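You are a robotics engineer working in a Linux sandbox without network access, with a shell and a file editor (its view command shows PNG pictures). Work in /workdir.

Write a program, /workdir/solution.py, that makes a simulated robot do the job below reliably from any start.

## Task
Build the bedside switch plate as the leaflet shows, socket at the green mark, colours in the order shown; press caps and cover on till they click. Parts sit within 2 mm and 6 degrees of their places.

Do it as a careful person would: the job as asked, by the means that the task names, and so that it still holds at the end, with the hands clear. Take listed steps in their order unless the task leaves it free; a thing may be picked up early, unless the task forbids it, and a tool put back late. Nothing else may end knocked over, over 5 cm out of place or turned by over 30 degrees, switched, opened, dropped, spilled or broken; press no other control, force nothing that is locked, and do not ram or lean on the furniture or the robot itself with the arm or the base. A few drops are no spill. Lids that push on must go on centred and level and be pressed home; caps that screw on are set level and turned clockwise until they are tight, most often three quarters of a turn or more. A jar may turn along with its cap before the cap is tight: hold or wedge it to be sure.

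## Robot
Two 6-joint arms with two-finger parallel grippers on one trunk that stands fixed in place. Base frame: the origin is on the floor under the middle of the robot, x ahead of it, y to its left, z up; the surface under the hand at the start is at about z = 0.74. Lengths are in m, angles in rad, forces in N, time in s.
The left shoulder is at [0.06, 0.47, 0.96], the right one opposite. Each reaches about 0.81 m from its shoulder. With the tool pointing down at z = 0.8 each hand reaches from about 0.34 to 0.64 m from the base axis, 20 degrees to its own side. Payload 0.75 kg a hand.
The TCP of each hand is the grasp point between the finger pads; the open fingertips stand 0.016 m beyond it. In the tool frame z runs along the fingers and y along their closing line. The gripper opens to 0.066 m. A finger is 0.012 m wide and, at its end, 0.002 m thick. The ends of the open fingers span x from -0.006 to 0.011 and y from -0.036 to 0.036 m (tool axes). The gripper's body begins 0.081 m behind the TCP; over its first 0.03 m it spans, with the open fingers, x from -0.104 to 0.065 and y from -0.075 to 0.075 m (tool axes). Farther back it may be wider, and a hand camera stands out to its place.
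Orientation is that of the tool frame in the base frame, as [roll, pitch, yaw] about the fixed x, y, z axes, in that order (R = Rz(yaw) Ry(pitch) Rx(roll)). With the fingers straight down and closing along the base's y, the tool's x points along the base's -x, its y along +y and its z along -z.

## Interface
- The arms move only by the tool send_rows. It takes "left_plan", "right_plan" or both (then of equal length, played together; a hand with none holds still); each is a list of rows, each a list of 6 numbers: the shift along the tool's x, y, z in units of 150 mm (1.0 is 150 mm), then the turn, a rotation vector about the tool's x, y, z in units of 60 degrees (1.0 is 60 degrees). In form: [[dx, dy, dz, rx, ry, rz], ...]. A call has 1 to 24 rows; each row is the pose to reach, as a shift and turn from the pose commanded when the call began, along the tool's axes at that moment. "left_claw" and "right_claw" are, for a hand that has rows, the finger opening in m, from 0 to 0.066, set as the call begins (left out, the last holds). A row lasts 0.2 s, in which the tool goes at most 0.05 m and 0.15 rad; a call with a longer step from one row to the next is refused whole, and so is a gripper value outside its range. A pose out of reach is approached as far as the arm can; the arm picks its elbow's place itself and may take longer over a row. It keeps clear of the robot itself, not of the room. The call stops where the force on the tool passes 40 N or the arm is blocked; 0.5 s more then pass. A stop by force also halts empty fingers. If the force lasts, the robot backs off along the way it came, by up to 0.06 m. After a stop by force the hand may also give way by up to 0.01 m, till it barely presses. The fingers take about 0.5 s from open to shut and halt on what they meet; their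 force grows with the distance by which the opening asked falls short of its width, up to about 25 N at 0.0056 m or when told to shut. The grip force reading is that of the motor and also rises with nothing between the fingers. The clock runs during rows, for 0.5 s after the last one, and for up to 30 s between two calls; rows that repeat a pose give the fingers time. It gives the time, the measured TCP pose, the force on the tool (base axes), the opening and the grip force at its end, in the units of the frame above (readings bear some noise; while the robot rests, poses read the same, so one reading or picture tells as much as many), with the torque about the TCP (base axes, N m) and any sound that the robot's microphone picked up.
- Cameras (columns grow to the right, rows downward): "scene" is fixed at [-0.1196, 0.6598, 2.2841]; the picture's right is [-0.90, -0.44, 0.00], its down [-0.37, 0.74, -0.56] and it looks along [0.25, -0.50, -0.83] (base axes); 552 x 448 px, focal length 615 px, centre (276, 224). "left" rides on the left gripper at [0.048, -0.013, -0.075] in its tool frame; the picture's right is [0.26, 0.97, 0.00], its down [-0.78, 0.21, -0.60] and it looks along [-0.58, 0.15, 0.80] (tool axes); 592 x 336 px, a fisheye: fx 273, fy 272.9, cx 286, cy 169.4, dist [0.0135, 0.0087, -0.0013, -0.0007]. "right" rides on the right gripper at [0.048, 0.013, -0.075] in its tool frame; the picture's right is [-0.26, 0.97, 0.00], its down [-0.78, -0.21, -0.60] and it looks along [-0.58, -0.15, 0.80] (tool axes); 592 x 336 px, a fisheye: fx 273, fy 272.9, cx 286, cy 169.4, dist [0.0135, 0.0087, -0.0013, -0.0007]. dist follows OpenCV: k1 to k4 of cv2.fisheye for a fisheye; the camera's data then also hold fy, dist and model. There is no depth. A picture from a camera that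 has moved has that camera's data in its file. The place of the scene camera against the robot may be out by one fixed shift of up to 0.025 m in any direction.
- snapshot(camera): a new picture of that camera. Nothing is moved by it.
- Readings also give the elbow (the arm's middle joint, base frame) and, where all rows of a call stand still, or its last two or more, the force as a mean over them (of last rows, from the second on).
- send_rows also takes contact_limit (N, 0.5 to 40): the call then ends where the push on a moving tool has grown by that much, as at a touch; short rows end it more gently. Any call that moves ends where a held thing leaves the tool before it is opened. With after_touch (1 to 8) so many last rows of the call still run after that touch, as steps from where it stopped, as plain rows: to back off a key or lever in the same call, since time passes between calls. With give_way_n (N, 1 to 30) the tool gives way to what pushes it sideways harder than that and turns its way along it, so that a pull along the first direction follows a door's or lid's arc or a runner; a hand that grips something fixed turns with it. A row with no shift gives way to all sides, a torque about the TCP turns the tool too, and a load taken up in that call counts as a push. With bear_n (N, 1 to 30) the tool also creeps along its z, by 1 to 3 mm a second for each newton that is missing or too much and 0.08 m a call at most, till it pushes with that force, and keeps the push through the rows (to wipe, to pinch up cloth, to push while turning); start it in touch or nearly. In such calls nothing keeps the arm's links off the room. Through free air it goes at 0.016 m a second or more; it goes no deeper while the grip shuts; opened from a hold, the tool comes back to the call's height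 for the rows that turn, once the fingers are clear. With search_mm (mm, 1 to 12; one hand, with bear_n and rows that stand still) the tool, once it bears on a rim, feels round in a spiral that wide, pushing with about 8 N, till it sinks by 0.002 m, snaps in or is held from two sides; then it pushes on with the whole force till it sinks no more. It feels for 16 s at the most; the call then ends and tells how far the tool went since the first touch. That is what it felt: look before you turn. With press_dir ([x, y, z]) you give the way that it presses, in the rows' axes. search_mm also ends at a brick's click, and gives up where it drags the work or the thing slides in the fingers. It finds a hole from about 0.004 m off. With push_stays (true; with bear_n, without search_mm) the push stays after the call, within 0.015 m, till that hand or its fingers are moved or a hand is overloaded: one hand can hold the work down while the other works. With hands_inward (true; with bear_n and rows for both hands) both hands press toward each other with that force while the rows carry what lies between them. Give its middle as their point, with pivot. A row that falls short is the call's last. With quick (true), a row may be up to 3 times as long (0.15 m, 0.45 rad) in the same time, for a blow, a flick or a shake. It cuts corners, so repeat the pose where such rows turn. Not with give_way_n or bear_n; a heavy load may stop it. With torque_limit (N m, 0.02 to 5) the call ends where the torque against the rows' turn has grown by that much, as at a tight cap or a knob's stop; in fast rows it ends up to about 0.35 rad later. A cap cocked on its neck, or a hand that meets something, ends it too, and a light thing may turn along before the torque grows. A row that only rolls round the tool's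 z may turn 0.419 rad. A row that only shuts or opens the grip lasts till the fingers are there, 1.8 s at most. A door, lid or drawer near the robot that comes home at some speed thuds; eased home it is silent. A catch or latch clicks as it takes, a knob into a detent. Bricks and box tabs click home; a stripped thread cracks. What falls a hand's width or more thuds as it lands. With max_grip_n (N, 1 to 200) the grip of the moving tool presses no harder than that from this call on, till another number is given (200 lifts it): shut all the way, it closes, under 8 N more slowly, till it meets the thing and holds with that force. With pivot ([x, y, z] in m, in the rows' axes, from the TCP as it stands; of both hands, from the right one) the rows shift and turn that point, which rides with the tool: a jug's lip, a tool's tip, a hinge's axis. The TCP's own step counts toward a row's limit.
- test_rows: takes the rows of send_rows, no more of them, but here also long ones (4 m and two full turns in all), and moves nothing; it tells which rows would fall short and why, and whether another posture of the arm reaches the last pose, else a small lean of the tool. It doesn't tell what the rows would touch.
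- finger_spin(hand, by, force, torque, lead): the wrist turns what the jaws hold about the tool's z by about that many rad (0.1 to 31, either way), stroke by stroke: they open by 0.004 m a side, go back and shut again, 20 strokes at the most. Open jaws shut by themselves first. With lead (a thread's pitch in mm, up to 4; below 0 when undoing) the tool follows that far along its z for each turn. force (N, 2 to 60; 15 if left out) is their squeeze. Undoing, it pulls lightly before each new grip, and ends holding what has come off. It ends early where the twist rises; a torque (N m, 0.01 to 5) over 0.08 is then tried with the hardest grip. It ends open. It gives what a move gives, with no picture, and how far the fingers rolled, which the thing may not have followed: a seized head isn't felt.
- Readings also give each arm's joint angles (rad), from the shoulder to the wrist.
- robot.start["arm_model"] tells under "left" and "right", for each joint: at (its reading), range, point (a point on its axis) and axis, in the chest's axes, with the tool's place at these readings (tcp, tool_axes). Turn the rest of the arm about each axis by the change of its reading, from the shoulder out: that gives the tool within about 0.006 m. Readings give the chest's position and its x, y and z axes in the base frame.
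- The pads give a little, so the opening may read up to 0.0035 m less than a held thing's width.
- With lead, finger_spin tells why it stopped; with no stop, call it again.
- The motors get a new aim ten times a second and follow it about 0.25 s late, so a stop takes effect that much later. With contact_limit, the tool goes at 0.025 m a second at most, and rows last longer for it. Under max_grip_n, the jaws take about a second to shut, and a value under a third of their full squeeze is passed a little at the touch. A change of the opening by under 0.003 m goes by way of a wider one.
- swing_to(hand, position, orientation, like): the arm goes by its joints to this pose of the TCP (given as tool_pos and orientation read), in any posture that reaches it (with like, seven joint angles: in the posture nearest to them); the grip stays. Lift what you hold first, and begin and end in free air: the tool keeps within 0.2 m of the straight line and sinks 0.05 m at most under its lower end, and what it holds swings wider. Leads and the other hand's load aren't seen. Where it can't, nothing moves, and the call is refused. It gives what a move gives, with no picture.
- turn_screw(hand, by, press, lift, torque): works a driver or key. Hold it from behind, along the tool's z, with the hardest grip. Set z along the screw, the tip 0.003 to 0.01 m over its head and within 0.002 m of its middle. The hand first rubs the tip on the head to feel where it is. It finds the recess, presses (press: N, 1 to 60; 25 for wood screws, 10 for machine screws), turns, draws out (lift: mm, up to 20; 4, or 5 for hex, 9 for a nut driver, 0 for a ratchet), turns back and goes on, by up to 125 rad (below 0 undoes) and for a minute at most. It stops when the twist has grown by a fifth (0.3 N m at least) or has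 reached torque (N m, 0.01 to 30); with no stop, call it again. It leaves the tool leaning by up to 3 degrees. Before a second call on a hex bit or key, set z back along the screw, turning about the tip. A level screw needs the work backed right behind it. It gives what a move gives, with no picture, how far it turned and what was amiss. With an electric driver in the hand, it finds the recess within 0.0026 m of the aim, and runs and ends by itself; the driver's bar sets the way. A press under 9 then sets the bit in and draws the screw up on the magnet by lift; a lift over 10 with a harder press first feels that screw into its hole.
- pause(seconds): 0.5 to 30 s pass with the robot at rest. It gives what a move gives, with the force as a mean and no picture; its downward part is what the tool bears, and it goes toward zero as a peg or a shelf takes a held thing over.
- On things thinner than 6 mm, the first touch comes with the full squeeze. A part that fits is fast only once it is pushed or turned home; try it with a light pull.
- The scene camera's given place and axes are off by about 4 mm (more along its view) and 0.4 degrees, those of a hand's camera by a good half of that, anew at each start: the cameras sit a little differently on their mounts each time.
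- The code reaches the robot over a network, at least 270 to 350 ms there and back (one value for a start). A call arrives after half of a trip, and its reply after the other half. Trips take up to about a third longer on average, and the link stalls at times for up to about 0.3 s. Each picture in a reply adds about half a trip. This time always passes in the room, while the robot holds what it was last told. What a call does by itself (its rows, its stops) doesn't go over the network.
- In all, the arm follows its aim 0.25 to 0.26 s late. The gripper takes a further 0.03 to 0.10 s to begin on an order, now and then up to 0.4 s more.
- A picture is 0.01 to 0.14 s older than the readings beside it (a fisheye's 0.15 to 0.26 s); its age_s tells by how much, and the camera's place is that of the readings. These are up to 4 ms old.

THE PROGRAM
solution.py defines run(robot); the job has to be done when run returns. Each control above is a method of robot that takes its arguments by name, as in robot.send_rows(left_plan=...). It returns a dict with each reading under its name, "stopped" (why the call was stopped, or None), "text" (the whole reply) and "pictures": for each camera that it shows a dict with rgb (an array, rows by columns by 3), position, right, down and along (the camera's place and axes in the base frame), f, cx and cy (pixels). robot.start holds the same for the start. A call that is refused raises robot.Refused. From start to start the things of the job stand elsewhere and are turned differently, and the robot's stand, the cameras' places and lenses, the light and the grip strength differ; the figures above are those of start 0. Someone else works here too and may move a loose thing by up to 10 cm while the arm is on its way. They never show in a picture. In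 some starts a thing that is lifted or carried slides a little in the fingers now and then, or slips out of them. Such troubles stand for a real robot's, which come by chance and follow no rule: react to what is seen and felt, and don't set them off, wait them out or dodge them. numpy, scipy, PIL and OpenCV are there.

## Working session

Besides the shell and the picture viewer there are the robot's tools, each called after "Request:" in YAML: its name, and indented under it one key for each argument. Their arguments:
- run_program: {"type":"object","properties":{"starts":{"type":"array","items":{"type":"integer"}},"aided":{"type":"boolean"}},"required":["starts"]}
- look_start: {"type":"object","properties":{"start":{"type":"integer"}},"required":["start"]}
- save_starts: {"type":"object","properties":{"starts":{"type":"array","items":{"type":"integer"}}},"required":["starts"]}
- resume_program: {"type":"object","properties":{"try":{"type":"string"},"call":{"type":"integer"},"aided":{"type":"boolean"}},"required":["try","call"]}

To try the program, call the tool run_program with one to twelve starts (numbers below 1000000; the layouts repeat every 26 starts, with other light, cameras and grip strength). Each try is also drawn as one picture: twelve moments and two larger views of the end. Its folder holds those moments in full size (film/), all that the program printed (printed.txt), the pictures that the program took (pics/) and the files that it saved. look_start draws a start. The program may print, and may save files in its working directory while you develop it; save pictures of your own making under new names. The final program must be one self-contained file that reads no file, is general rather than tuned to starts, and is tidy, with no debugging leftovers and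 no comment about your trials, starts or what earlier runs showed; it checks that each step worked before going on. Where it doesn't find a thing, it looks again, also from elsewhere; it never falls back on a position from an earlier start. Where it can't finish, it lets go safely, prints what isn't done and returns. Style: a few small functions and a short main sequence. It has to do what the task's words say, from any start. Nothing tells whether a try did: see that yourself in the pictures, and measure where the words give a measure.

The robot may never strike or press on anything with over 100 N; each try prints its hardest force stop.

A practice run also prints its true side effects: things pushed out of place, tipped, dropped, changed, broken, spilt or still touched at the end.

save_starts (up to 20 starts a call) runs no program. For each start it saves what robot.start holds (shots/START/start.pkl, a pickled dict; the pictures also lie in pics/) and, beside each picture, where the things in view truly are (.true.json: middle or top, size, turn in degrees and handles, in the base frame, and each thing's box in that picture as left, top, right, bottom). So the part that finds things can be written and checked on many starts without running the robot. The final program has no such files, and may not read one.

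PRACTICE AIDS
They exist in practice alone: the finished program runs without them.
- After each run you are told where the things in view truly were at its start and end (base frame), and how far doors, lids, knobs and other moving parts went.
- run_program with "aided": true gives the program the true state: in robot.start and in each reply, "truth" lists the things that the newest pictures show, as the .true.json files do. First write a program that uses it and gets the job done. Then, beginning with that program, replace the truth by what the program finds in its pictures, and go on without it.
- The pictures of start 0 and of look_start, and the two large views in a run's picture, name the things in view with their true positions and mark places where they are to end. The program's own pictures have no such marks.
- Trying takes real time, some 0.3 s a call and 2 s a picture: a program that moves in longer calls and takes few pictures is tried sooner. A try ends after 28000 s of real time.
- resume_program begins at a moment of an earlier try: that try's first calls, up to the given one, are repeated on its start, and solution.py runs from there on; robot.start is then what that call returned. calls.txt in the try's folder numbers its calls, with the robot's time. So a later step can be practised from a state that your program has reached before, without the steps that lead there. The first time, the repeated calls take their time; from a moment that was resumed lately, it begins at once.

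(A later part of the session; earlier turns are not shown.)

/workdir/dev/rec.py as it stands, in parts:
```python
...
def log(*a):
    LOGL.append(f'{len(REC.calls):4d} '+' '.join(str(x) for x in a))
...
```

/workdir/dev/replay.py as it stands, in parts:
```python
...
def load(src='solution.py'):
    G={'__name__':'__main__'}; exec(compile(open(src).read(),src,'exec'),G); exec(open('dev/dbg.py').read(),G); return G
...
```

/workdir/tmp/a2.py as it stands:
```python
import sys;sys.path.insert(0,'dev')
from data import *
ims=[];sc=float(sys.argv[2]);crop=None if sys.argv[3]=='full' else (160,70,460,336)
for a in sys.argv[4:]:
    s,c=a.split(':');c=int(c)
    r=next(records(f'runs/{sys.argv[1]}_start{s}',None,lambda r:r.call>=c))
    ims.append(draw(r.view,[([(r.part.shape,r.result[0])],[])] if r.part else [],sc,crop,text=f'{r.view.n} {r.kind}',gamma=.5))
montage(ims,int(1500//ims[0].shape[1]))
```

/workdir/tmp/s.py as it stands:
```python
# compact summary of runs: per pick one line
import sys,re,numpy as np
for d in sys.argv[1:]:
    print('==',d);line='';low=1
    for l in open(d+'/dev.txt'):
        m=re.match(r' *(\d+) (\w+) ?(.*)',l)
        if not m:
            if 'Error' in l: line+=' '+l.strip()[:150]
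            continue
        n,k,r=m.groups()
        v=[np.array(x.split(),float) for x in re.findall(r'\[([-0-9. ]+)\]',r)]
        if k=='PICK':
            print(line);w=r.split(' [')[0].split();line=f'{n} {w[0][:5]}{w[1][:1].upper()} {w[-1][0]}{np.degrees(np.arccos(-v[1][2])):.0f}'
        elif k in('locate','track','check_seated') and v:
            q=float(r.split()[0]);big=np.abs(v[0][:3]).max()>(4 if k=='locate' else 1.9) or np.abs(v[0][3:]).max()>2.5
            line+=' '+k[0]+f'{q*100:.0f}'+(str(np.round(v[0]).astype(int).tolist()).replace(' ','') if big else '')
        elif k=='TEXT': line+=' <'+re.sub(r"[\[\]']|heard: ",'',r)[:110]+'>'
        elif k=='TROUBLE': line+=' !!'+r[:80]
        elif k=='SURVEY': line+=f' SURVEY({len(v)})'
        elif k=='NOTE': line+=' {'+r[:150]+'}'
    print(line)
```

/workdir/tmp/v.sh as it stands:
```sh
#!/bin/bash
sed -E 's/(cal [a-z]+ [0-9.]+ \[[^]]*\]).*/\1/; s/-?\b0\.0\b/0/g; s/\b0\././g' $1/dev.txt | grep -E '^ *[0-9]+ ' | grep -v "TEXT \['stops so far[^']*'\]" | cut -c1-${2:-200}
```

Request:
run_program:
  starts: [61,87,86,88,89,90,91,92,93,94]
  aided: true

```text
start 61: the program ran to its end; ended at 1113 s after 556 calls; force stops 0; side effects: none; picture: runs/023_start61/film.png
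truly, at the start (base frame, m): grid frame middle [0.302, -0.027, 0.754], turned -83.0 degrees; wide socket module middle [0.627, -0.011, 0.757], turned -116.0 degrees; pilot lamp module middle [0.547, -0.009, 0.757], turned -83.0 degrees; switch module middle [0.424, -0.003, 0.757], turned -85.0 degrees; switch module middle [0.424, 0.076, 0.757], turned -66.0 degrees; switch module middle [0.432, 0.168, 0.757], turned -121.0 degrees; switch module middle [0.311, 0.147, 0.757], turned -74.0 degrees; switch module middle [0.63, 0.14, 0.757], turned -102.0 degrees; socket face middle [0.515, -0.473, 0.746], turned -67.0 degrees; orange lens middle [0.405, -0.465, 0.746], turned -79.0 degrees; red rocker middle [0.449, -0.562, 0.746], turned -76.0 degrees; black rocker middle [0.542, -0.409, 0.746], turned -95.0 degrees; white rocker middle [0.27, -0.496, 0.746], turned -92.0 degrees; blue rocker middle [0.382, -0.529, 0.746], turned -120.0 degrees; black rocker middle [0.437, -0.361, 0.746], turned -103.0 degrees; cover plate middle [0.308, -0.321, 0.757], turned -88.0 degrees
truly, at the end (base frame, m): grid frame middle [0.485, -0.19, 0.794], turned -90.0 degrees; wide socket module middle [0.484, -0.123, 0.79], turned -90.0 degrees; pilot lamp module middle [0.485, -0.267, 0.79], turned -89.0 degrees; switch module middle [0.484, -0.223, 0.79], turned -90.0 degrees; switch module middle [0.485, -0.245, 0.79], turned -90.0 degrees; switch module middle [0.484, -0.179, 0.79], turned -90.0 degrees; switch module middle [0.484, -0.201, 0.79], turned -90.0 degrees; socket face middle [0.484, -0.123, 0.805], turned -90.0 degrees; orange lens middle [0.485, -0.267, 0.805], turned -90.0 degrees; red rocker middle [0.484, -0.156, 0.805], turned -90.0 degrees; black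 rocker middle [0.484, -0.179, 0.805], turned -90.0 degrees; white rocker middle [0.484, -0.201, 0.805], turned -90.0 degrees; blue rocker middle [0.484, -0.223, 0.805], turned -90.0 degrees; black rocker middle [0.485, -0.245, 0.805], turned -90.0 degrees; cover plate middle [0.485, -0.19, 0.802], turned -89.0 degrees; brass thumb nut middle [0.295, 0.32, 0.747], turned 90.0 degrees
truly, parts that move: blue dispenser pump head slides from 0 (shut) to 11 (open) mm: -0 at the start, -0 to -0 on the way, -0 at the end

start 87: the program ran to its end; ended at 545 s after 255 calls; force stops 0; side effects: none; picture: runs/023_start87/film.png
truly, at the start (base frame, m): grid frame middle [0.302, -0.027, 0.754], turned -83.0 degrees; wide socket module middle [0.627, -0.011, 0.757], turned -116.0 degrees; pilot lamp module middle [0.547, -0.009, 0.757], turned -83.0 degrees; switch module middle [0.424, -0.003, 0.757], turned -85.0 degrees; switch module middle [0.424, 0.076, 0.757], turned -66.0 degrees; switch module middle [0.432, 0.168, 0.757], turned -121.0 degrees; switch module middle [0.311, 0.147, 0.757], turned -74.0 degrees; switch module middle [0.63, 0.14, 0.757], turned -102.0 degrees; socket face middle [0.515, -0.473, 0.746], turned -67.0 degrees; orange lens middle [0.405, -0.465, 0.746], turned -79.0 degrees; red rocker middle [0.449, -0.562, 0.746], turned -76.0 degrees; black rocker middle [0.542, -0.409, 0.746], turned -95.0 degrees; white rocker middle [0.27, -0.496, 0.746], turned -92.0 degrees; blue rocker middle [0.382, -0.529, 0.746], turned -120.0 degrees; black rocker middle [0.437, -0.361, 0.746], turned -103.0 degrees; cover plate middle [0.308, -0.321, 0.757], turned -88.0 degrees
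truly, at the end (base frame, m): grid frame middle [0.485, -0.19, 0.794], turned -90.0 degrees; wide socket module middle [0.486, -0.123, 0.79], turned -90.0 degrees; pilot lamp module middle [0.558, 0.0, 0.757], turned -79.0 degrees; switch module middle [0.424, -0.003, 0.757], turned -85.0 degrees; switch module middle [0.424, 0.076, 0.757], turned -66.0 degrees; switch module middle [0.432, 0.168, 0.757], turned -121.0 degrees; switch module middle [0.679, 0.127, 0.757], turned -96.0 degrees; socket face middle [0.515, -0.473, 0.746], turned -67.0 degrees; orange lens middle [0.405, -0.465, 0.746], turned -79.0 degrees; red rocker middle [0.449, -0.562, 0.746], turned -76.0 degrees; black rocker middle [0.542, -0.409, 0.746], turned -95.0 degrees; white rocker middle [0.27, -0.496, 0.746], turned -92.0 degrees; blue rocker middle [0.382, -0.529, 0.746], turned -120.0 degrees; black rocker middle [0.437, -0.361, 0.746], turned -103.0 degrees; cover plate middle [0.308, -0.321, 0.757], turned -88.0 degrees; blue dispenser pump head middle [0.405, 0.32, 0.896], slid to -0.0 (shut 0.0, open 0.011)
truly, parts that move: blue dispenser pump head slides from 0 (shut) to 11 (open) mm: -0 at the start, -0 to -0 on the way, -0 at the end
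Not fitted: switch module, switch module, switch module, switch module, switch module, lamp module, socket face, red rocker, black rocker, white rocker, blue rocker, black rocker, orange lens, cover plate (out of the left arm's reach).

start 86: the program ran to its end; ended at 1174 s after 598 calls; force stops 0; side effects: none; picture: runs/023_start86/film.png
truly, at the start (base frame, m): grid frame middle [0.282, -0.054, 0.754], turned -91.0 degrees; wide socket module middle [0.496, 0.081, 0.757], turned -93.0 degrees; pilot lamp module middle [0.519, 0.001, 0.757], turned -87.0 degrees; switch module middle [0.44, -0.014, 0.757], turned -114.0 degrees; switch module middle [0.431, 0.057, 0.757], turned -101.0 degrees; switch module middle [0.433, 0.114, 0.757], turned -96.0 degrees; switch module middle [0.352, 0.138, 0.757], turned -62.0 degrees; switch module middle [0.611, 0.118, 0.757], turned -71.0 degrees; socket face middle [0.611, -0.435, 0.746], turned -75.0 degrees; orange lens middle [0.525, -0.498, 0.746], turned -82.0 degrees; red rocker middle [0.386, -0.547, 0.746], turned -103.0 degrees; black rocker middle [0.51, -0.438, 0.746], turned -64.0 degrees; white rocker middle [0.44, -0.482, 0.746], turned -108.0 degrees; blue rocker middle [0.569, -0.56, 0.746], turned -121.0 degrees; black rocker middle [0.503, -0.369, 0.746], turned -74.0 degrees; cover plate middle [0.319, -0.314, 0.757], turned -94.0 degrees
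truly, at the end (base frame, m): pilot lamp module middle [0.486, -0.267, 0.79], turned -90.0 degrees; switch module middle [0.486, -0.245, 0.79], turned -90.0 degrees; socket face middle [0.486, -0.123, 0.805], turned -90.0 degrees; orange lens middle [0.486, -0.267, 0.805], turned -90.0 degrees; red rocker middle [0.486, -0.156, 0.805], turned -90.0 degrees; black rocker middle [0.486, -0.245, 0.805], turned -90.0 degrees; white rocker middle [0.486, -0.2, 0.805], turned -90.0 degrees; blue rocker middle [0.486, -0.223, 0.805], turned -90.0 degrees; black rocker middle [0.486, -0.178, 0.805], turned -90.0 degrees; cover plate middle [0.485, -0.19, 0.802], turned -90.0 degrees; blue dispenser pump head middle [0.405, 0.32, 0.896], slid to -0.0 (shut 0.0, open 0.011); blue dispenser pump middle [0.405, 0.325, 0.811], turned -90.0 degrees; brass thumb nut middle [0.295, 0.32, 0.747], turned 90.0 degrees; frame rest middle [0.319, -0.314, 0.746], turned -94.0 degrees; black dispenser pump head middle [0.475, 0.32, 0.896], slid to -0.0 (shut 0.0, open 0.011); brass thumb nut middle [0.295, 0.39, 0.747], turned 90.0 degrees
truly, parts that move: green dispenser pump head slides from 0 (shut) to 11 (open) mm: -0 at the start, -0 to -0 on the way, -0 at the end; blue dispenser pump head slides from 0 (shut) to 11 (open) mm: -0 at the start, -0 to -0 on the way, -0 at the end; black dispenser pump head slides from 0 (shut) to 11 (open) mm: -0 at the start, -0 to -0 on the way, -0 at the end

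start 88: the program ran to its end; ended at 1629 s after 796 calls; force stops 0; side effects: none; picture: runs/023_start88/film.png
truly, at the start (base frame, m): grid frame middle [0.306, -0.079, 0.754], turned -80.0 degrees; wide socket module middle [0.524, 0.079, 0.757], turned -96.0 degrees; pilot lamp module middle [0.456, 0.057, 0.757], turned -101.0 degrees; switch module middle [0.443, 0.008, 0.757], turned -78.0 degrees; switch module middle [0.37, 0.075, 0.757], turned -111.0 degrees; switch module middle [0.303, 0.071, 0.757], turned -94.0 degrees; switch module middle [0.419, 0.193, 0.757], turned -92.0 degrees; switch module middle [0.61, 0.043, 0.757], turned -120.0 degrees; socket face middle [0.5, -0.458, 0.746], turned -98.0 degrees; orange lens middle [0.427, -0.433, 0.746], turned -83.0 degrees; red rocker middle [0.413, -0.496, 0.746], turned -119.0 degrees; black rocker middle [0.504, -0.368, 0.746], turned -98.0 degrees; white rocker middle [0.323, -0.505, 0.746], turned -90.0 degrees; blue rocker middle [0.597, -0.567, 0.746], turned -84.0 degrees; black rocker middle [0.406, -0.39, 0.746], turned -89.0 degrees; cover plate middle [0.302, -0.339, 0.757], turned -87.0 degrees
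truly, at the end (base frame, m): grid frame middle [0.485, -0.19, 0.794], turned -90.0 degrees; wide socket module middle [0.485, -0.123, 0.79], turned -90.0 degrees; pilot lamp module middle [0.37, -0.042, 0.751], turned -90.0 degrees; switch module middle [0.485, -0.201, 0.79], turned -90.0 degrees; switch module middle [0.485, -0.223, 0.79], turned -90.0 degrees; switch module middle [0.485, -0.245, 0.79], turned -90.0 degrees; switch module middle [0.485, -0.179, 0.79], turned -90.0 degrees; switch module middle [0.485, -0.157, 0.79], turned -90.0 degrees; socket face middle [0.5, -0.458, 0.746], turned -98.0 degrees; orange lens middle [0.427, -0.433, 0.746], turned -83.0 degrees; red rocker middle [0.413, -0.496, 0.746], turned -119.0 degrees; black rocker middle [0.504, -0.368, 0.746], turned -98.0 degrees; white rocker middle [0.323, -0.505, 0.746], turned -90.0 degrees; blue rocker middle [0.597, -0.567, 0.746], turned -84.0 degrees; black rocker middle [0.406, -0.39, 0.746], turned -89.0 degrees; cover plate middle [0.302, -0.339, 0.757], turned -87.0 degrees
truly, parts that move: blue dispenser pump head slides from 0 (shut) to 11 (open) mm: -0 at the start, -0 to -0 on the way, -0 at the end; black dispenser pump head slides from 0 (shut) to 11 (open) mm: -0 at the start, -0 to -0 on the way, -0 at the end; green dispenser pump head slides from 0 (shut) to 11 (open) mm: -0 at the start, -0 to -0 on the way, -0 at the end
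Not fitted: lamp module, socket face, red rocker, black rocker, white rocker, blue rocker, black rocker, orange lens, cover plate (it is nowhere to be seen).

start 89: the program ran to its end; ended at 1562 s after 718 calls; force stops 0; side effects: none; picture: runs/023_start89/film.png
truly, at the start (base frame, m): grid frame middle [0.313, -0.082, 0.754], turned -81.0 degrees; wide socket module middle [0.579, 0.041, 0.757], turned -84.0 degrees; pilot lamp module middle [0.501, -0.018, 0.757], turned -83.0 degrees; switch module middle [0.43, -0.005, 0.757], turned -88.0 degrees; switch module middle [0.485, 0.065, 0.757], turned -75.0 degrees; switch module middle [0.444, 0.156, 0.757], turned -72.0 degrees; switch module middle [0.366, 0.14, 0.757], turned -114.0 degrees; switch module middle [0.641, 0.119, 0.757], turned -57.0 degrees; socket face middle [0.58, -0.495, 0.746], turned -110.0 degrees; orange lens middle [0.486, -0.449, 0.746], turned -53.0 degrees; red rocker middle [0.402, -0.532, 0.746], turned -86.0 degrees; black rocker middle [0.529, -0.388, 0.746], turned -61.0 degrees; white rocker middle [0.262, -0.512, 0.746], turned -86.0 degrees; blue rocker middle [0.492, -0.537, 0.746], turned -103.0 degrees; black rocker middle [0.417, -0.398, 0.746], turned -122.0 degrees; cover plate middle [0.322, -0.353, 0.757], turned -90.0 degrees
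truly, at the end (base frame, m): grid frame middle [0.485, -0.19, 0.794], turned -90.0 degrees; wide socket module middle [0.505, 0.041, 0.761], turned -64.0 degrees; pilot lamp module middle [0.501, -0.018, 0.757], turned -83.0 degrees; switch module middle [0.43, -0.005, 0.757], turned -88.0 degrees; switch module middle [0.481, 0.072, 0.757], turned -58.0 degrees; switch module middle [0.444, 0.156, 0.757], turned -72.0 degrees; switch module middle [0.366, 0.14, 0.757], turned -114.0 degrees; switch module middle [0.641, 0.119, 0.757], turned -57.0 degrees; socket face middle [0.58, -0.495, 0.746], turned -110.0 degrees; orange lens middle [0.486, -0.449, 0.746], turned -53.0 degrees; red rocker middle [0.402, -0.532, 0.746], turned -86.0 degrees; black rocker middle [0.529, -0.388, 0.746], turned -61.0 degrees; white rocker middle [0.262, -0.512, 0.746], turned -86.0 degrees; blue rocker middle [0.492, -0.537, 0.746], turned -103.0 degrees; black rocker middle [0.417, -0.398, 0.746], turned -122.0 degrees; cover plate middle [0.322, -0.353, 0.757], turned -90.0 degrees
truly, parts that move: blue dispenser pump head slides from 0 (shut) to 11 (open) mm: -0 at the start, -0 to -0 on the way, -0 at the end; green dispenser pump head slides from 0 (shut) to 11 (open) mm: -0 at the start, -0 to -0 on the way, -0 at the end
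Not fitted: socket module, switch module, switch module, switch module, switch module, switch module, lamp module, socket face, red rocker, black rocker, white rocker, blue rocker, black rocker, orange lens, cover plate (it is nowhere to be seen).

start 90: the program ran to its end; ended at 1180 s after 605 calls; force stops 0; side effects: none; picture: runs/023_start90/film.png
truly, at the start (base frame, m): grid frame middle [0.357, -0.061, 0.754], turned -78.0 degrees; wide socket module middle [0.552, 0.085, 0.757], turned -76.0 degrees; pilot lamp module middle [0.573, -0.004, 0.757], turned -105.0 degrees; switch module middle [0.474, 0.016, 0.757], turned -99.0 degrees; switch module middle [0.475, 0.077, 0.757], turned -106.0 degrees; switch module middle [0.49, 0.176, 0.757], turned -107.0 degrees; switch module middle [0.317, 0.135, 0.757], turned -62.0 degrees; switch module middle [0.556, 0.164, 0.757], turned -109.0 degrees; socket face middle [0.658, -0.367, 0.746], turned -102.0 degrees; orange lens middle [0.524, -0.464, 0.746], turned -87.0 degrees; red rocker middle [0.434, -0.54, 0.746], turned -98.0 degrees; black rocker middle [0.549, -0.423, 0.746], turned -87.0 degrees; white rocker middle [0.313, -0.494, 0.746], turned -57.0 degrees; blue rocker middle [0.621, -0.469, 0.746], turned -107.0 degrees; black rocker middle [0.477, -0.392, 0.746], turned -112.0 degrees; cover plate middle [0.368, -0.322, 0.757], turned -92.0 degrees
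truly, at the end (base frame, m): grid frame middle [0.535, -0.189, 0.794], turned -90.0 degrees; pilot lamp module middle [0.536, -0.267, 0.79], turned -90.0 degrees; switch module middle [0.536, -0.245, 0.79], turned -90.0 degrees; socket face middle [0.536, -0.123, 0.805], turned -90.0 degrees; orange lens middle [0.536, -0.267, 0.805], turned -90.0 degrees; red rocker middle [0.536, -0.156, 0.805], turned -90.0 degrees; black rocker middle [0.536, -0.178, 0.805], turned -90.0 degrees; white rocker middle [0.536, -0.2, 0.805], turned -91.0 degrees; blue rocker middle [0.535, -0.223, 0.805], turned -90.0 degrees; black rocker middle [0.536, -0.245, 0.805], turned -90.0 degrees; cover plate middle [0.543, -0.187, 0.813], turned -90.0 degrees; blue dispenser pump head middle [0.455, 0.32, 0.896], slid to -0.0 (shut 0.0, open 0.011); blue dispenser pump middle [0.455, 0.325, 0.811], turned -90.0 degrees; brass thumb nut middle [0.345, 0.32, 0.747], turned 90.0 degrees; frame rest middle [0.368, -0.322, 0.746], turned -92.0 degrees; black dispenser pump head middle [0.525, 0.32, 0.896], slid to -0.0 (shut 0.0, open 0.011)
truly, parts that move: blue dispenser pump head slides from 0 (shut) to 11 (open) mm: -0 at the start, -0 to -0 on the way, -0 at the end; black dispenser pump head slides from 0 (shut) to 11 (open) mm: -0 at the start, -0 to -0 on the way, -0 at the end; green dispenser pump head slides from 0 (shut) to 11 (open) mm: -0 at the start, -0 to -0 on the way, -0 at the end
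Not fitted: cover plate (out of the right arm's reach).

start 91: the program ran to its end; ended at 993 s after 530 calls; force stops 0; side effects: none; picture: runs/023_start91/film.png
truly, at the start (base frame, m): grid frame middle [0.289, -0.032, 0.754], turned -93.0 degrees; wide socket module middle [0.536, 0.097, 0.757], turned -106.0 degrees; pilot lamp module middle [0.53, 0.011, 0.757], turned -80.0 degrees; switch module middle [0.445, -0.004, 0.757], turned -112.0 degrees; switch module middle [0.431, 0.059, 0.757], turned -103.0 degrees; switch module middle [0.387, 0.171, 0.757], turned -68.0 degrees; switch module middle [0.319, 0.139, 0.757], turned -101.0 degrees; switch module middle [0.461, 0.208, 0.757], turned -76.0 degrees; socket face middle [0.505, -0.469, 0.746], turned -92.0 degrees; orange lens middle [0.411, -0.456, 0.746], turned -73.0 degrees; red rocker middle [0.439, -0.539, 0.746], turned -100.0 degrees; black rocker middle [0.51, -0.385, 0.746], turned -124.0 degrees; white rocker middle [0.318, -0.5, 0.746], turned -63.0 degrees; blue rocker middle [0.461, -0.582, 0.746], turned -98.0 degrees; black rocker middle [0.416, -0.393, 0.746], turned -88.0 degrees; cover plate middle [0.306, -0.323, 0.757], turned -89.0 degrees
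truly, at the end (base frame, m): grid frame middle [0.485, -0.19, 0.794], turned -90.0 degrees; wide socket module middle [0.484, -0.123, 0.79], turned -90.0 degrees; pilot lamp module middle [0.485, -0.267, 0.79], turned -90.0 degrees; switch module middle [0.484, -0.223, 0.79], turned -90.0 degrees; switch module middle [0.484, -0.2, 0.79], turned -90.0 degrees; switch module middle [0.484, -0.178, 0.79], turned -90.0 degrees; switch module middle [0.485, -0.245, 0.79], turned -90.0 degrees; switch module middle [0.484, -0.156, 0.79], turned -90.0 degrees; socket face middle [0.484, -0.123, 0.805], turned -90.0 degrees; orange lens middle [0.485, -0.267, 0.805], turned -90.0 degrees; red rocker middle [0.484, -0.156, 0.805], turned -90.0 degrees; black rocker middle [0.485, -0.245, 0.805], turned -90.0 degrees; white rocker middle [0.484, -0.2, 0.805], turned -89.0 degrees; blue rocker middle [0.484, -0.223, 0.805], turned -90.0 degrees; black rocker middle [0.484, -0.178, 0.805], turned -90.0 degrees; cover plate middle [0.485, -0.19, 0.802], turned -89.0 degrees
truly, parts that move: blue dispenser pump head slides from 0 (shut) to 11 (open) mm: -0 at the start, -0 to -0 on the way, -0 at the end

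start 92: the program ran to its end; ended at 1058 s after 556 calls; force stops 0; side effects: none; picture: runs/023_start92/film.png
truly, at the start (base frame, m): grid frame middle [0.308, -0.034, 0.754], turned -101.0 degrees; wide socket module middle [0.627, 0.075, 0.757], turned -91.0 degrees; pilot lamp module middle [0.596, -0.016, 0.757], turned -76.0 degrees; switch module middle [0.514, 0.061, 0.757], turned -95.0 degrees; switch module middle [0.434, -0.008, 0.757], turned -99.0 degrees; switch module middle [0.413, 0.117, 0.757], turned -70.0 degrees; switch module middle [0.324, 0.151, 0.757], turned -125.0 degrees; switch module middle [0.415, 0.179, 0.757], turned -48.0 degrees; socket face middle [0.517, -0.477, 0.746], turned -89.0 degrees; orange lens middle [0.412, -0.432, 0.746], turned -85.0 degrees; red rocker middle [0.432, -0.514, 0.746], turned -78.0 degrees; black rocker middle [0.492, -0.364, 0.746], turned -79.0 degrees; white rocker middle [0.299, -0.477, 0.746], turned -116.0 degrees; blue rocker middle [0.602, -0.556, 0.746], turned -75.0 degrees; black rocker middle [0.418, -0.369, 0.746], turned -78.0 degrees; cover plate middle [0.304, -0.314, 0.757], turned -94.0 degrees
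truly, at the end (base frame, m): grid frame middle [0.486, -0.19, 0.794], turned -90.0 degrees; wide socket module middle [0.486, -0.123, 0.79], turned -90.0 degrees; pilot lamp module middle [0.485, -0.267, 0.79], turned -90.0 degrees; switch module middle [0.485, -0.245, 0.79], turned -90.0 degrees; switch module middle [0.486, -0.178, 0.79], turned -90.0 degrees; switch module middle [0.485, -0.223, 0.79], turned -90.0 degrees; switch module middle [0.486, -0.156, 0.79], turned -90.0 degrees; switch module middle [0.485, -0.201, 0.79], turned -90.0 degrees; socket face middle [0.486, -0.123, 0.805], turned -90.0 degrees; orange lens middle [0.485, -0.267, 0.805], turned -90.0 degrees; red rocker middle [0.486, -0.156, 0.805], turned -90.0 degrees; black rocker middle [0.486, -0.178, 0.805], turned -90.0 degrees; white rocker middle [0.485, -0.201, 0.805], turned -90.0 degrees; blue rocker middle [0.485, -0.223, 0.805], turned -90.0 degrees; black rocker middle [0.485, -0.245, 0.805], turned -90.0 degrees; cover plate middle [0.485, -0.19, 0.802], turned -90.0 degrees
truly, parts that move: blue dispenser pump head slides from 0 (shut) to 11 (open) mm: -0 at the start, -0 to -0 on the way, -0 at the end

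start 93: the program ran to its end; ended at 1042 s after 550 calls; force stops 0; side effects: none; picture: runs/023_start93/film.png
truly, at the start (base frame, m): grid frame middle [0.293, -0.068, 0.754], turned -96.0 degrees; wide socket module middle [0.599, 0.109, 0.757], turned -99.0 degrees; pilot lamp module middle [0.532, -0.003, 0.757], turned -93.0 degrees; switch module middle [0.439, -0.019, 0.757], turned -101.0 degrees; switch module middle [0.385, 0.074, 0.757], turned -84.0 degrees; switch module middle [0.426, 0.141, 0.757], turned -72.0 degrees; switch module middle [0.404, 0.193, 0.757], turned -92.0 degrees; switch module middle [0.511, 0.126, 0.757], turned -98.0 degrees; socket face middle [0.612, -0.49, 0.746], turned -94.0 degrees; orange lens middle [0.533, -0.47, 0.746], turned -83.0 degrees; red rocker middle [0.417, -0.525, 0.746], turned -81.0 degrees; black rocker middle [0.541, -0.387, 0.746], turned -82.0 degrees; white rocker middle [0.425, -0.464, 0.746], turned -70.0 degrees; blue rocker middle [0.531, -0.521, 0.746], turned -108.0 degrees; black rocker middle [0.433, -0.384, 0.746], turned -72.0 degrees; cover plate middle [0.318, -0.348, 0.757], turned -93.0 degrees
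truly, at the end (base frame, m): grid frame middle [0.485, -0.189, 0.794], turned -90.0 degrees; pilot lamp module middle [0.485, -0.267, 0.79], turned -90.0 degrees; switch module middle [0.485, -0.222, 0.79], turned -90.0 degrees; switch module middle [0.485, -0.245, 0.79], turned -90.0 degrees; socket face middle [0.484, -0.123, 0.805], turned -90.0 degrees; orange lens middle [0.485, -0.267, 0.805], turned -90.0 degrees; red rocker middle [0.484, -0.156, 0.805], turned -90.0 degrees; black rocker middle [0.485, -0.178, 0.805], turned -90.0 degrees; white rocker middle [0.485, -0.2, 0.805], turned -90.0 degrees; blue rocker middle [0.485, -0.222, 0.805], turned -90.0 degrees; black rocker middle [0.485, -0.245, 0.805], turned -90.0 degrees; cover plate middle [0.485, -0.19, 0.802], turned -90.0 degrees; blue dispenser pump head middle [0.405, 0.32, 0.896], slid to -0.0 (shut 0.0, open 0.011); blue dispenser pump middle [0.405, 0.325, 0.811], turned -90.0 degrees; brass thumb nut middle [0.295, 0.32, 0.747], turned 90.0 degrees; frame rest middle [0.318, -0.348, 0.746], turned -93.0 degrees
truly, parts that move: blue dispenser pump head slides from 0 (shut) to 11 (open) mm: -0 at the start, -0 to -0 on the way, -0 at the end; black dispenser pump head slides from 0 (shut) to 11 (open) mm: -0 at the start, -0 to -0 on the way, -0 at the end; green dispenser pump head slides from 0 (shut) to 11 (open) mm: -0 at the start, -0 to -0 on the way, -0 at the end

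start 94: the program ran to its end; ended at 1196 s after 588 calls; force stops 0; side effects: none; picture: runs/023_start94/film.png
truly, at the start (base frame, m): grid frame middle [0.316, -0.081, 0.754], turned -87.0 degrees; wide socket module middle [0.53, 0.074, 0.757], turned -105.0 degrees; pilot lamp module middle [0.54, -0.013, 0.757], turned -102.0 degrees; switch module middle [0.446, -0.021, 0.757], turned -99.0 degrees; switch module middle [0.431, 0.023, 0.757], turned -82.0 degrees; switch module middle [0.416, 0.169, 0.757], turned -75.0 degrees; switch module middle [0.3, 0.139, 0.757], turned -66.0 degrees; switch module middle [0.503, 0.158, 0.757], turned -69.0 degrees; socket face middle [0.499, -0.448, 0.746], turned -80.0 degrees; orange lens middle [0.435, -0.436, 0.746], turned -77.0 degrees; red rocker middle [0.416, -0.49, 0.746], turned -63.0 degrees; black rocker middle [0.498, -0.368, 0.746], turned -87.0 degrees; white rocker middle [0.331, -0.504, 0.746], turned -79.0 degrees; blue rocker middle [0.497, -0.589, 0.746], turned -92.0 degrees; black rocker middle [0.417, -0.386, 0.746], turned -74.0 degrees; cover plate middle [0.313, -0.335, 0.757], turned -89.0 degrees
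truly, at the end (base frame, m): grid frame middle [0.485, -0.19, 0.794], turned -90.0 degrees; pilot lamp module middle [0.485, -0.267, 0.79], turned -90.0 degrees; switch module middle [0.485, -0.245, 0.79], turned -90.0 degrees; switch module middle [0.485, -0.223, 0.79], turned -90.0 degrees; switch module middle [0.485, -0.2, 0.79], turned -90.0 degrees; socket face middle [0.485, -0.123, 0.805], turned -90.0 degrees; orange lens middle [0.485, -0.267, 0.805], turned -90.0 degrees; red rocker middle [0.485, -0.156, 0.805], turned -89.0 degrees; black rocker middle [0.485, -0.178, 0.805], turned -90.0 degrees; white rocker middle [0.485, -0.2, 0.805], turned -90.0 degrees; blue rocker middle [0.485, -0.223, 0.805], turned -89.0 degrees; black rocker middle [0.485, -0.245, 0.805], turned -91.0 degrees; cover plate middle [0.485, -0.19, 0.802], turned -90.0 degrees; blue dispenser pump head middle [0.405, 0.32, 0.896], slid to -0.0 (shut 0.0, open 0.011); blue dispenser pump middle [0.405, 0.325, 0.811], turned -90.0 degrees; brass thumb nut middle [0.295, 0.32, 0.747], turned 90.0 degrees
truly, parts that move: blue dispenser pump head slides from 0 (shut) to 11 (open) mm: -0 at the start, -0 to -0 on the way, -0 at the end
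```

```bash
cd /workdir; cp tmp/all.py tmp/sol_023.py; python3 tmp/s.py runs/023_* | cut -c1-330 | grep -E '==|!!|pop|(t[0-9]+.*){7}|cover' | head -70
```

```text
== runs/023_start61
161 switcM l5 l75 l76 t76 t82 !!out of the left arm's reach {recover} t76
443 blueR r0 l89 l86 t80 t90 t87 t85 t84 t86 t87 t86 <snap> {p9:1:0}
521 coverP r0 l86 l86 t89 t83 t85 t80 {sab 0 -8 0} c79[1,0,5,0,3,1] c87 <snap> {p9:1:0}
== runs/023_start86
118 switcM l45 l57 l59 t72[0,-1,-1,-8,-1,1] t71 <"left hand out of reach, approached as far as the arm can: row 2 (row 2: the arm would meet the robots body; s> !!the left arm stopped: out of reach {recover} t69
141 switcM l30 !!out of the left arm's reach {recover}
144 switcM l30 !!out of the left arm's reach {recover}
147 switcM l30 !!out of the left arm's reach {recover}
150 switcM l30 !!it is not where it was seen l40[2,0,0,0,0,-3] {recover} SURVEY(13) SURVEY(14)
386 sockeF r4 l74 !!it is not where it was seen l14 {recover} SURVEY(8)
548 coverP r0 l87 l90 t93 t88 t87 t84 {sab 0 6 0} c74[2,2,3,0,0,0] {p9:0:0} !!it does not go down {recover} c78[-3,6,11,-13,-2,-1] c81 {p9:1:4} <snap> {p13:1:0}
== runs/023_start87
118 switcM l40 l68 l66 t54[0,0,2,-3,2,0] !!out of the left arm's reach {recover} t59[0,7,1,3,1,-1]
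138 switcM l41 l69 l66 t71[-1,4,2,1,0,3] !!out of the left arm's reach {recover} t66
157 switcM l41 l69[1,4,0,0,0,0] l65 t49[-1,2,1,7,0,3] !!out of the left arm's reach {recover} t48[0,0,0,1,1,4]
176 switcM l41 l70[2,13,-1,-1,0,0] l68 t68[0,-1,1,-1,-1,-4] !!out of the left arm's reach {recover} t66
195 switcM l41 l67[-2,0,-4,0,0,1] l64 t53[0,-5,4,0,0,1] !!out of the left arm's reach {recover} t48
214 switcM l41 l68[1,13,-2,0,0,0] l65 t66[1,2,1,0,-3,-2] !!out of the left arm's reach {recover} t63
233 switcM l41 l65 l68 t48[0,4,2,7,0,4] !!out of the left arm's reach {recover} t52[0,3,-1,4,-1,3]
== runs/023_start88
59 gridF r0 l90 l87 t84 t89 t90 t89 t90 t88 t91[0,0,2,0,0,0] t88 c84
285 lampM r0 !!it is not where it was seen l30 {recover} SURVEY(8) SURVEY(8) SURVEY(8) SURVEY(8) SURVEY(8) !!it is nowhere to be seen {recover} SURVEY(8) SURVEY(8) SURVEY(8) SURVEY(8) SURVEY(8) !!it is nowhere to be seen {recover} SURVEY(9)
495 lampM r0 l48[3,5,2,0,0,-1] !!it is not where it was seen l38 {recover} SURVEY(8) SURVEY(8) SURVEY(8) SURVEY(8) SURVEY(8) !!it is nowhere to be seen {recover} SURVEY(8) SURVEY(8) SURVEY(8) SURVEY(8) SURVEY(8) !!it is nowhere to be seen {recover} SURVEY(8) SURVEY(8) SURVEY(8) SURVEY(8) SURVEY(8) !!it is nowhere to be seen
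== runs/023_start89
59 gridF r0 l85 l81 t80 t83 t85 t81 c75[-1,1,7,0,2,-1] !!it does not lie in its place {recover} c74[0,1,7,0,2,-1] SURVEY(16)
114 sockeM l45 l81 l81 t67 <stopped in row 10 (left hand): the held thing left the tool; the commanded pose is now the measured one> !!the left arm stopped: stopped in row 10 (left hand): the held thing left the too {recover} SURVEY(14) SURVEY(14) SURVEY(14) SURVEY(14) SURVEY(14) !!it is nowhere to be seen {recover} SURVEY(14) S
== runs/023_start90
287 switcM r0 !!it is not where it was seen l21[11,34,0,0,0,-2] {recover} SURVEY(10)
527 coverP r0 l86 l87 t89 t83 t87 t77 {sab 0 6 0} c76 {p9:0:0} !!it does not go down {recover} c78[-2,7,8,-12,1,0] !!out of the right arm's reach {recover} c77[0,6,9,-13,1,0] !!out of the right arm's reach {recover} c77[5,1,3,2,3,1] c72[1,1,3,0,0,0] {p9:0:0} !!it does not go down {recover} c72[-6,8,7,-12,-2,0] !!out of the right
== runs/023_start91
59 gridF r0 l92 l90 t89 t87 t89 t91 t92 t83 t90 t84 t84 t89 t87 t92 c88
502 coverP r0 l87 l90 t90 t81 t82 t83 {sab 0 -8 0} c95 <snap> {p9:1:0}
== runs/023_start92
59 gridF r0 l85 l81 t78 t78 t80 t82 t80 t80 t82 t82 t82 t81 c70
448 blueR r0 l81 l79 t77 t82 t82 t81 t81 t81 t84 t80 <snap> {p9:1:0}
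521 coverP r0 l82 l77 t84 t75 t74 t69 {sab 6 -2 0} c69[4,2,2,8,1,0] c83 <snap> {p9:1:0}
== runs/023_start93
133 switcM r0 l74 l74 t75 t70 t70 t71 t69 t73 t71 t70 {p9:1:0}
317 lampM r0 l71[1,-2,0,0,0,-3] l75 t76 t74 t73 t77 t72 t73 t73 t70 t70 t71 t74 t78 {p9:1:0}
487 orangL r0 l89 l74 t89 t88 t90 t91 t90 t79 t89 t90 t88 t88 <snap> {p9:1:0}
523 coverP r0 l85 l89 t86 t81 t80 t80 c89 <snap> {p9:1:0}
== runs/023_start94
59 gridF r0 l86 l85 t84 t84 t85 t83 t86 t84 t85 t81 t87 t88 c80
155 switcM l10 !!it is not where it was seen l28[-35,-9,0,0,0,-76] {recover} SURVEY(12) SURVEY(13)
518 coverP r0 l87 l88 t90 t80 t85 t82 {sab -9 -10 2} c78[-3,-1,6,3,-3,0] <pop> c74[7,2,4,1,3,0] c91 <snap> {p9:1:0} {p13:1:4} {p13:1:0} {p13:1:0} {p13:1:0} {p13:1:0} {p13:1:0} {p13:1:0} <snap> {p13:1:0}
```

```bash
cd /workdir && v(){ tmp/v.sh runs/023_start$1 ${4:-150} | awk -v a=$2 -v b=$3 '$1>=a && $1<=b' | grep -v ' cal ' | sed -E 's/ F \[[^]]*\]//; s/(miss \[[^ ]+ [^ ]+ [^ ]+)[^]]*/\1/'; echo; }; v 61 161 178; v 86 118 153 330; v 88 270 290; v 89 114 126
```

```text
 161 move r [480.7 -147.5 847.3] miss [-.3 .3 -.8] o17.8
 161 NOTE p9:1:0
 161 PICK switch module left [426 176 740 0 0 -121] z [-.043 -.072 -.996] 44.1
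 162 move r [373.7 -391.9 876.6] miss [-.2 -1.0 7.3] o65.9
 164 move l [427.3 178.4 824.9] miss [-.3 -.6 1.7] o65.5
 165 locate .75 [2.4 1.6 -.5 .1 -.5 .3]
 166 move l [426.2 173.5 789.4] miss [.5 -1.1 2.4] o61.4
 167 locate .76 [-.5 -.4 .3 -.1 -.1 .2]
 168 move l [425.3 172.5 769.8] miss [-.8 -.5 .6] o61.4
 170 move l [425.5 171.7 782.5] miss [.9 0 -.7] o41.4
 171 track .76 [-.5 .6 .9 .4 -.4 -.2]
 172 move l [353.7 -54.9 782.0] miss [-.2 .4 -.6] o41.4
 173 track .82 [-.3 -.5 -.3 .2 .1 0]
 173 TROUBLE out of the left arm's reach
 175 NOTE recover
 177 move l [350.2 -52.3 815.1] miss [-1.1 2.0 -10.9] o41.4

 118 move r [467.0 -114.3 847.3] miss [-.6 -.2 -3.1] o18.5
 118 NOTE p9:1:0
 118 PICK switch module left [583 131 740 -0 -0 -70] z [.667 .235 -.708] 21.800000000000004
 119 move r [370.4 -395.7 876.6] miss [2.0 1.0 6.7] o66.0
 120 move l [523.2 109.8 808.7] miss [-1.6 1.3 -1.1] o65.8
 121 locate .57 [-.8 1.2 1.4 0 .3 2.0]
 122 move l [548.0 117.7 785.3] miss [-.5 -.9 -2.2] o30.8
 123 locate .59 [-.6 .1 .3 -.1 .2 1.5]
 124 move l [561.3 122.8 771.5] miss [-.7 -.7 -.4] o30.8
 126 move l [560.8 122.7 783.0] miss [-1.5 .4 -7.3] o20.5
 127 track .72 [-.3 -1.3 -1.4 -7.5 -.8 1.2]
 128 move l [292.0 -3.2 779.5] miss [-.4 -.1 .9] o20.5
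 129 track .71 [.4 1.8 -.4 -.2 -.3 -.1]
 130 TEXT ["left hand out of reach, approached as far as the arm can: row 2 (row 2: the arm would meet the robot's body; short by .004 m and 0 rad)"]
 130 TROUBLE the left arm stopped: out of reach
 132 NOTE recover
 134 move l [290.7 -4.7 816.2] miss [.4 -1.9 -.6] o20.5
 136 move l [556.7 121.0 781.2] miss [-1.4 .9 -5.1] o20.5
 137 track .69 [-.1 .1 0 -.2 0 -.5]
 138 move l [556.8 120.9 766.2] miss [1.3 -.8 5.7] o20.5
 139 move l [558.0 120.2 771.9] miss [.4 -.5 .2] o20.5
 141 move l [543.5 113.7 795.8] miss [-1.4 1.6 -9.0] o29.5
 141 PICK switch module left [584 133 741 0 0 -67] z [.191 -.456 -.869] 44.1
 141 TROUBLE out of the left arm's reach
 141 NOTE recover
 143 move l [541.8 115.6 822.6] miss [-2.9 1.9 -9.2] o38.5
 144 PICK switch module left [584 133 741 0 0 -67] z [.191 -.456 -.869] 44.1
 144 TROUBLE out of the left arm's reach
 144 NOTE recover
 146 move l [538.4 117.6 847.7] miss [-2.6 2.2 -11.5] o47.5
 147 PICK switch module left [584 133 741 0 0 -67] z [.191 -.456 -.869] 44.1
 147 TROUBLE out of the left arm's reach
 147 NOTE recover
 149 move l [535.4 119.9 871.0] miss [-1.5 .1 -8.1] o56.5
 150 PICK switch module left [584 133 741 0 0 -67] z [.191 -.456 -.869] 44.1
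 152 move l [571.4 163.2 820.4] miss [-1.1 1.6 -3.6] o66.0
 153 TROUBLE it is not where it was seen
 153 locate .40 [2.2 0 .2 0 0 -3.3]
 153 NOTE recover

 270 move r [479.5 -241.5 847.3] miss [.8 .2 .9] o17.7
 270 NOTE p9:1:0
 270 PICK lamp module left [462 60 740 -0 0 -103] z [-.003 .000 -1.000] 44.1
 271 move r [365.1 -392.1 876.6] miss [5.0 1.3 4.2] o65.8
 272 move l [462.6 63.1 824.6] miss [-.2 3.6 -5.1] o65.8
 273 locate .76 [1.3 .6 -.4 -.2 .8 .2]
 274 move l [462.8 60.9 789.3] miss [-1.0 .3 -2.8] o61.8
 275 locate .77 [.3 0 .6 .1 -.1 0]
 276 move l [462.7 61.0 769.8] miss [.8 .4 1.0] o61.8
 278 move l [463.2 61.7 781.3] miss [-1.1 1.3 -5.0] o40.9
 279 track .80 [.1 1.3 0 0 0 .2]
 280 move l [369.0 -8.8 781.1] miss [-1.0 .5 -2.1] o40.9
 281 track .79 [.2 -.2 -.7 .1 0 0]
 282 move l [369.3 -8.5 766.8] miss [2.0 -1.5 2.2] o40.9
 283 move l [371.2 -10.0 768.9] miss [1.4 -2.7 5.0] o40.9
 285 move l [373.2 -12.2 805.6] miss [-.4 .1 -2.8] o49.9
 285 PICK lamp module right [370 -12 740 -0 -0 -92] z [-.000 .000 -1.000] 44.1
 286 move l [259.9 229.9 926.6] miss [2.3 -1.6 9.1] o66.1
 287 move r [370.2 -9.7 824.6] miss [-2.3 -2.0 -.1] o65.8
 288 TROUBLE it is not where it was seen
 288 locate .30 [-3.1 2.5 -.1 0 0 .2]
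 288 NOTE recover
 290 move r [368.5 -11.5 860.0] miss [-.9 -.8 -6.5] o65.8

 114 check_seated .73 [.6 -.9 1.3 -.4 0 0]
 114 PICK socket module left [576 40 739 0 0 -87] z [.707 .044 -.706] 44.0
 115 move r [358.2 -392.1 876.6] miss [-.4 .5 4.4] o65.9
 116 move l [512.1 36.4 807.8] miss [-.9 -.2 -.7] o65.9
 117 locate .81 [-.3 2.6 .6 1.1 .2 .3]
 118 move l [538.5 38.0 783.0] miss [1.0 -1.9 -.1] o52.9
 119 locate .81 [-.1 -.7 .6 .2 0 .2]
 120 move l [552.1 39.0 769.7] miss [-.5 -.2 -1.3] o52.9
 122 move l [551.6 38.9 780.1] miss [-1.2 1.9 -10.6] o42.5
 123 track .67 [-.8 -.3 .5 .4 .1 .8]
 124 TEXT ['stopped in row 10 (left hand): the held thing left the tool; the commanded pose is now the measured one']
 124 TROUBLE the left arm stopped: stopped in row 10 (left hand): the held thing left the tool; the commanded pose is now the measured one
 126 NOTE recover
```

```bash
cd /workdir && grep -E '^ 28[0-8] (move|cal)' runs/023_start88/dev.txt | cut -c1-130; python3 - <<'EOF'
import pickle,numpy as np
st,calls=pickle.load(open('/workdir/runs/023_start88/log.pkl','rb'))
for c in (281,282,283,284,285,286,288):
    n,k,r=calls[c-1]
    print(c,n,r.get('left_tool_pos'),r.get('left_opening'),r.get('left_joint angles'),[(t['centre'],t['yaw'],t.get('tilt')) for t in r.get('truth') or [] if 'pilot' in t['name']], np.round(np.array(k.get('left_plan',[[0]]))[:5,:3]*150).astype(int).tolist() if c in(285,286) else '')
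EOF
python3 tmp/a2.py 023 0.84 full 88:281 88:288 89:123
```

```text
 280 move l [369.0 -8.8 781.1] miss [-1.0 0.5 -2.1 0.1 0.1 -0.0] F [-9 15 3] o40.9
 281 cal left 0.00 [0.0 0.0 0.0 0.0 0.0 0.0] [22 2 1 36 -27 25 14 16 4]
 282 move l [369.3 -8.5 766.8] miss [2.0 -1.5 2.2 -0.1 0.1 -0.1] F [4 -7 6] o40.9
 283 move l [371.2 -10.0 768.9] miss [1.4 -2.7 5.0 -0.4 -0.2 0.1] F [4 -8 1] o40.9
 285 move l [373.2 -12.2 805.6] miss [-0.4 0.1 -2.8 0.4 0.2 -0.0] F [-1 2 -9] o49.9
 286 move l [259.9 229.9 926.6] miss [2.3 -1.6 9.1 -1.3 -1.1 0.5] F [8 -11 1] o66.1
 287 move r [370.2 -9.7 824.6] miss [-2.3 -2.0 -0.1 -0.4 0.3 0.1] F [-12 -19 1] o65.8
 288 cal right 0.76 [0.4 -0.3 0.3 0.3 -0.0 -0.2] [-48 4 -14 20 -0 -47 -18 17 -1]
281 snapshot None None None [([0.365, -0.016, 0.767], -90.0, 1)] 
282 send_rows [0.3713, -0.0117, 0.7665] 0.0409 [1.007, 1.059, 0.0, 0.81, -0.031, 1.292, 2.532] [([0.369, -0.018, 0.758], -90.0, 1)] 
283 send_rows [0.3728, -0.0143, 0.7715] 0.0409 [1.007, 1.061, 0.0, 0.792, -0.03, 1.302, 2.532] [([0.37, -0.021, 0.762], -90.0, 1)] 
284 send_rows [0.3734, -0.014, 0.7711] 0.0499 [1.007, 1.061, 0.0, 0.791, -0.031, 1.302, 2.531] [([0.37, -0.042, 0.751], -90.0, 87)] 
285 send_rows [0.373, -0.0136, 0.8004] 0.0499 [1.007, 1.026, 0.0, 0.761, -0.033, 1.375, 2.531] [([0.37, -0.042, 0.751], -90.0, 87)] [[5, -5, -24], [4, -5, -30], [4, -5, -40], [3, -5, -46], [3, -5, -49]]
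286 send_rows [0.256, 0.2244, 0.9326] 0.0661 [0.92, -0.056, 0.0, 2.077, -0.038, 1.114, 0.887] [([0.37, -0.042, 0.751], -90.0, 87)] [[-3, 3, 15], [-16, 7, -7], [-30, 15, -14], [-45, 23, -22], [-60, 31, -29]]
288 snapshot None None None [([0.37, -0.042, 0.751], -90.0, 87)] 
```

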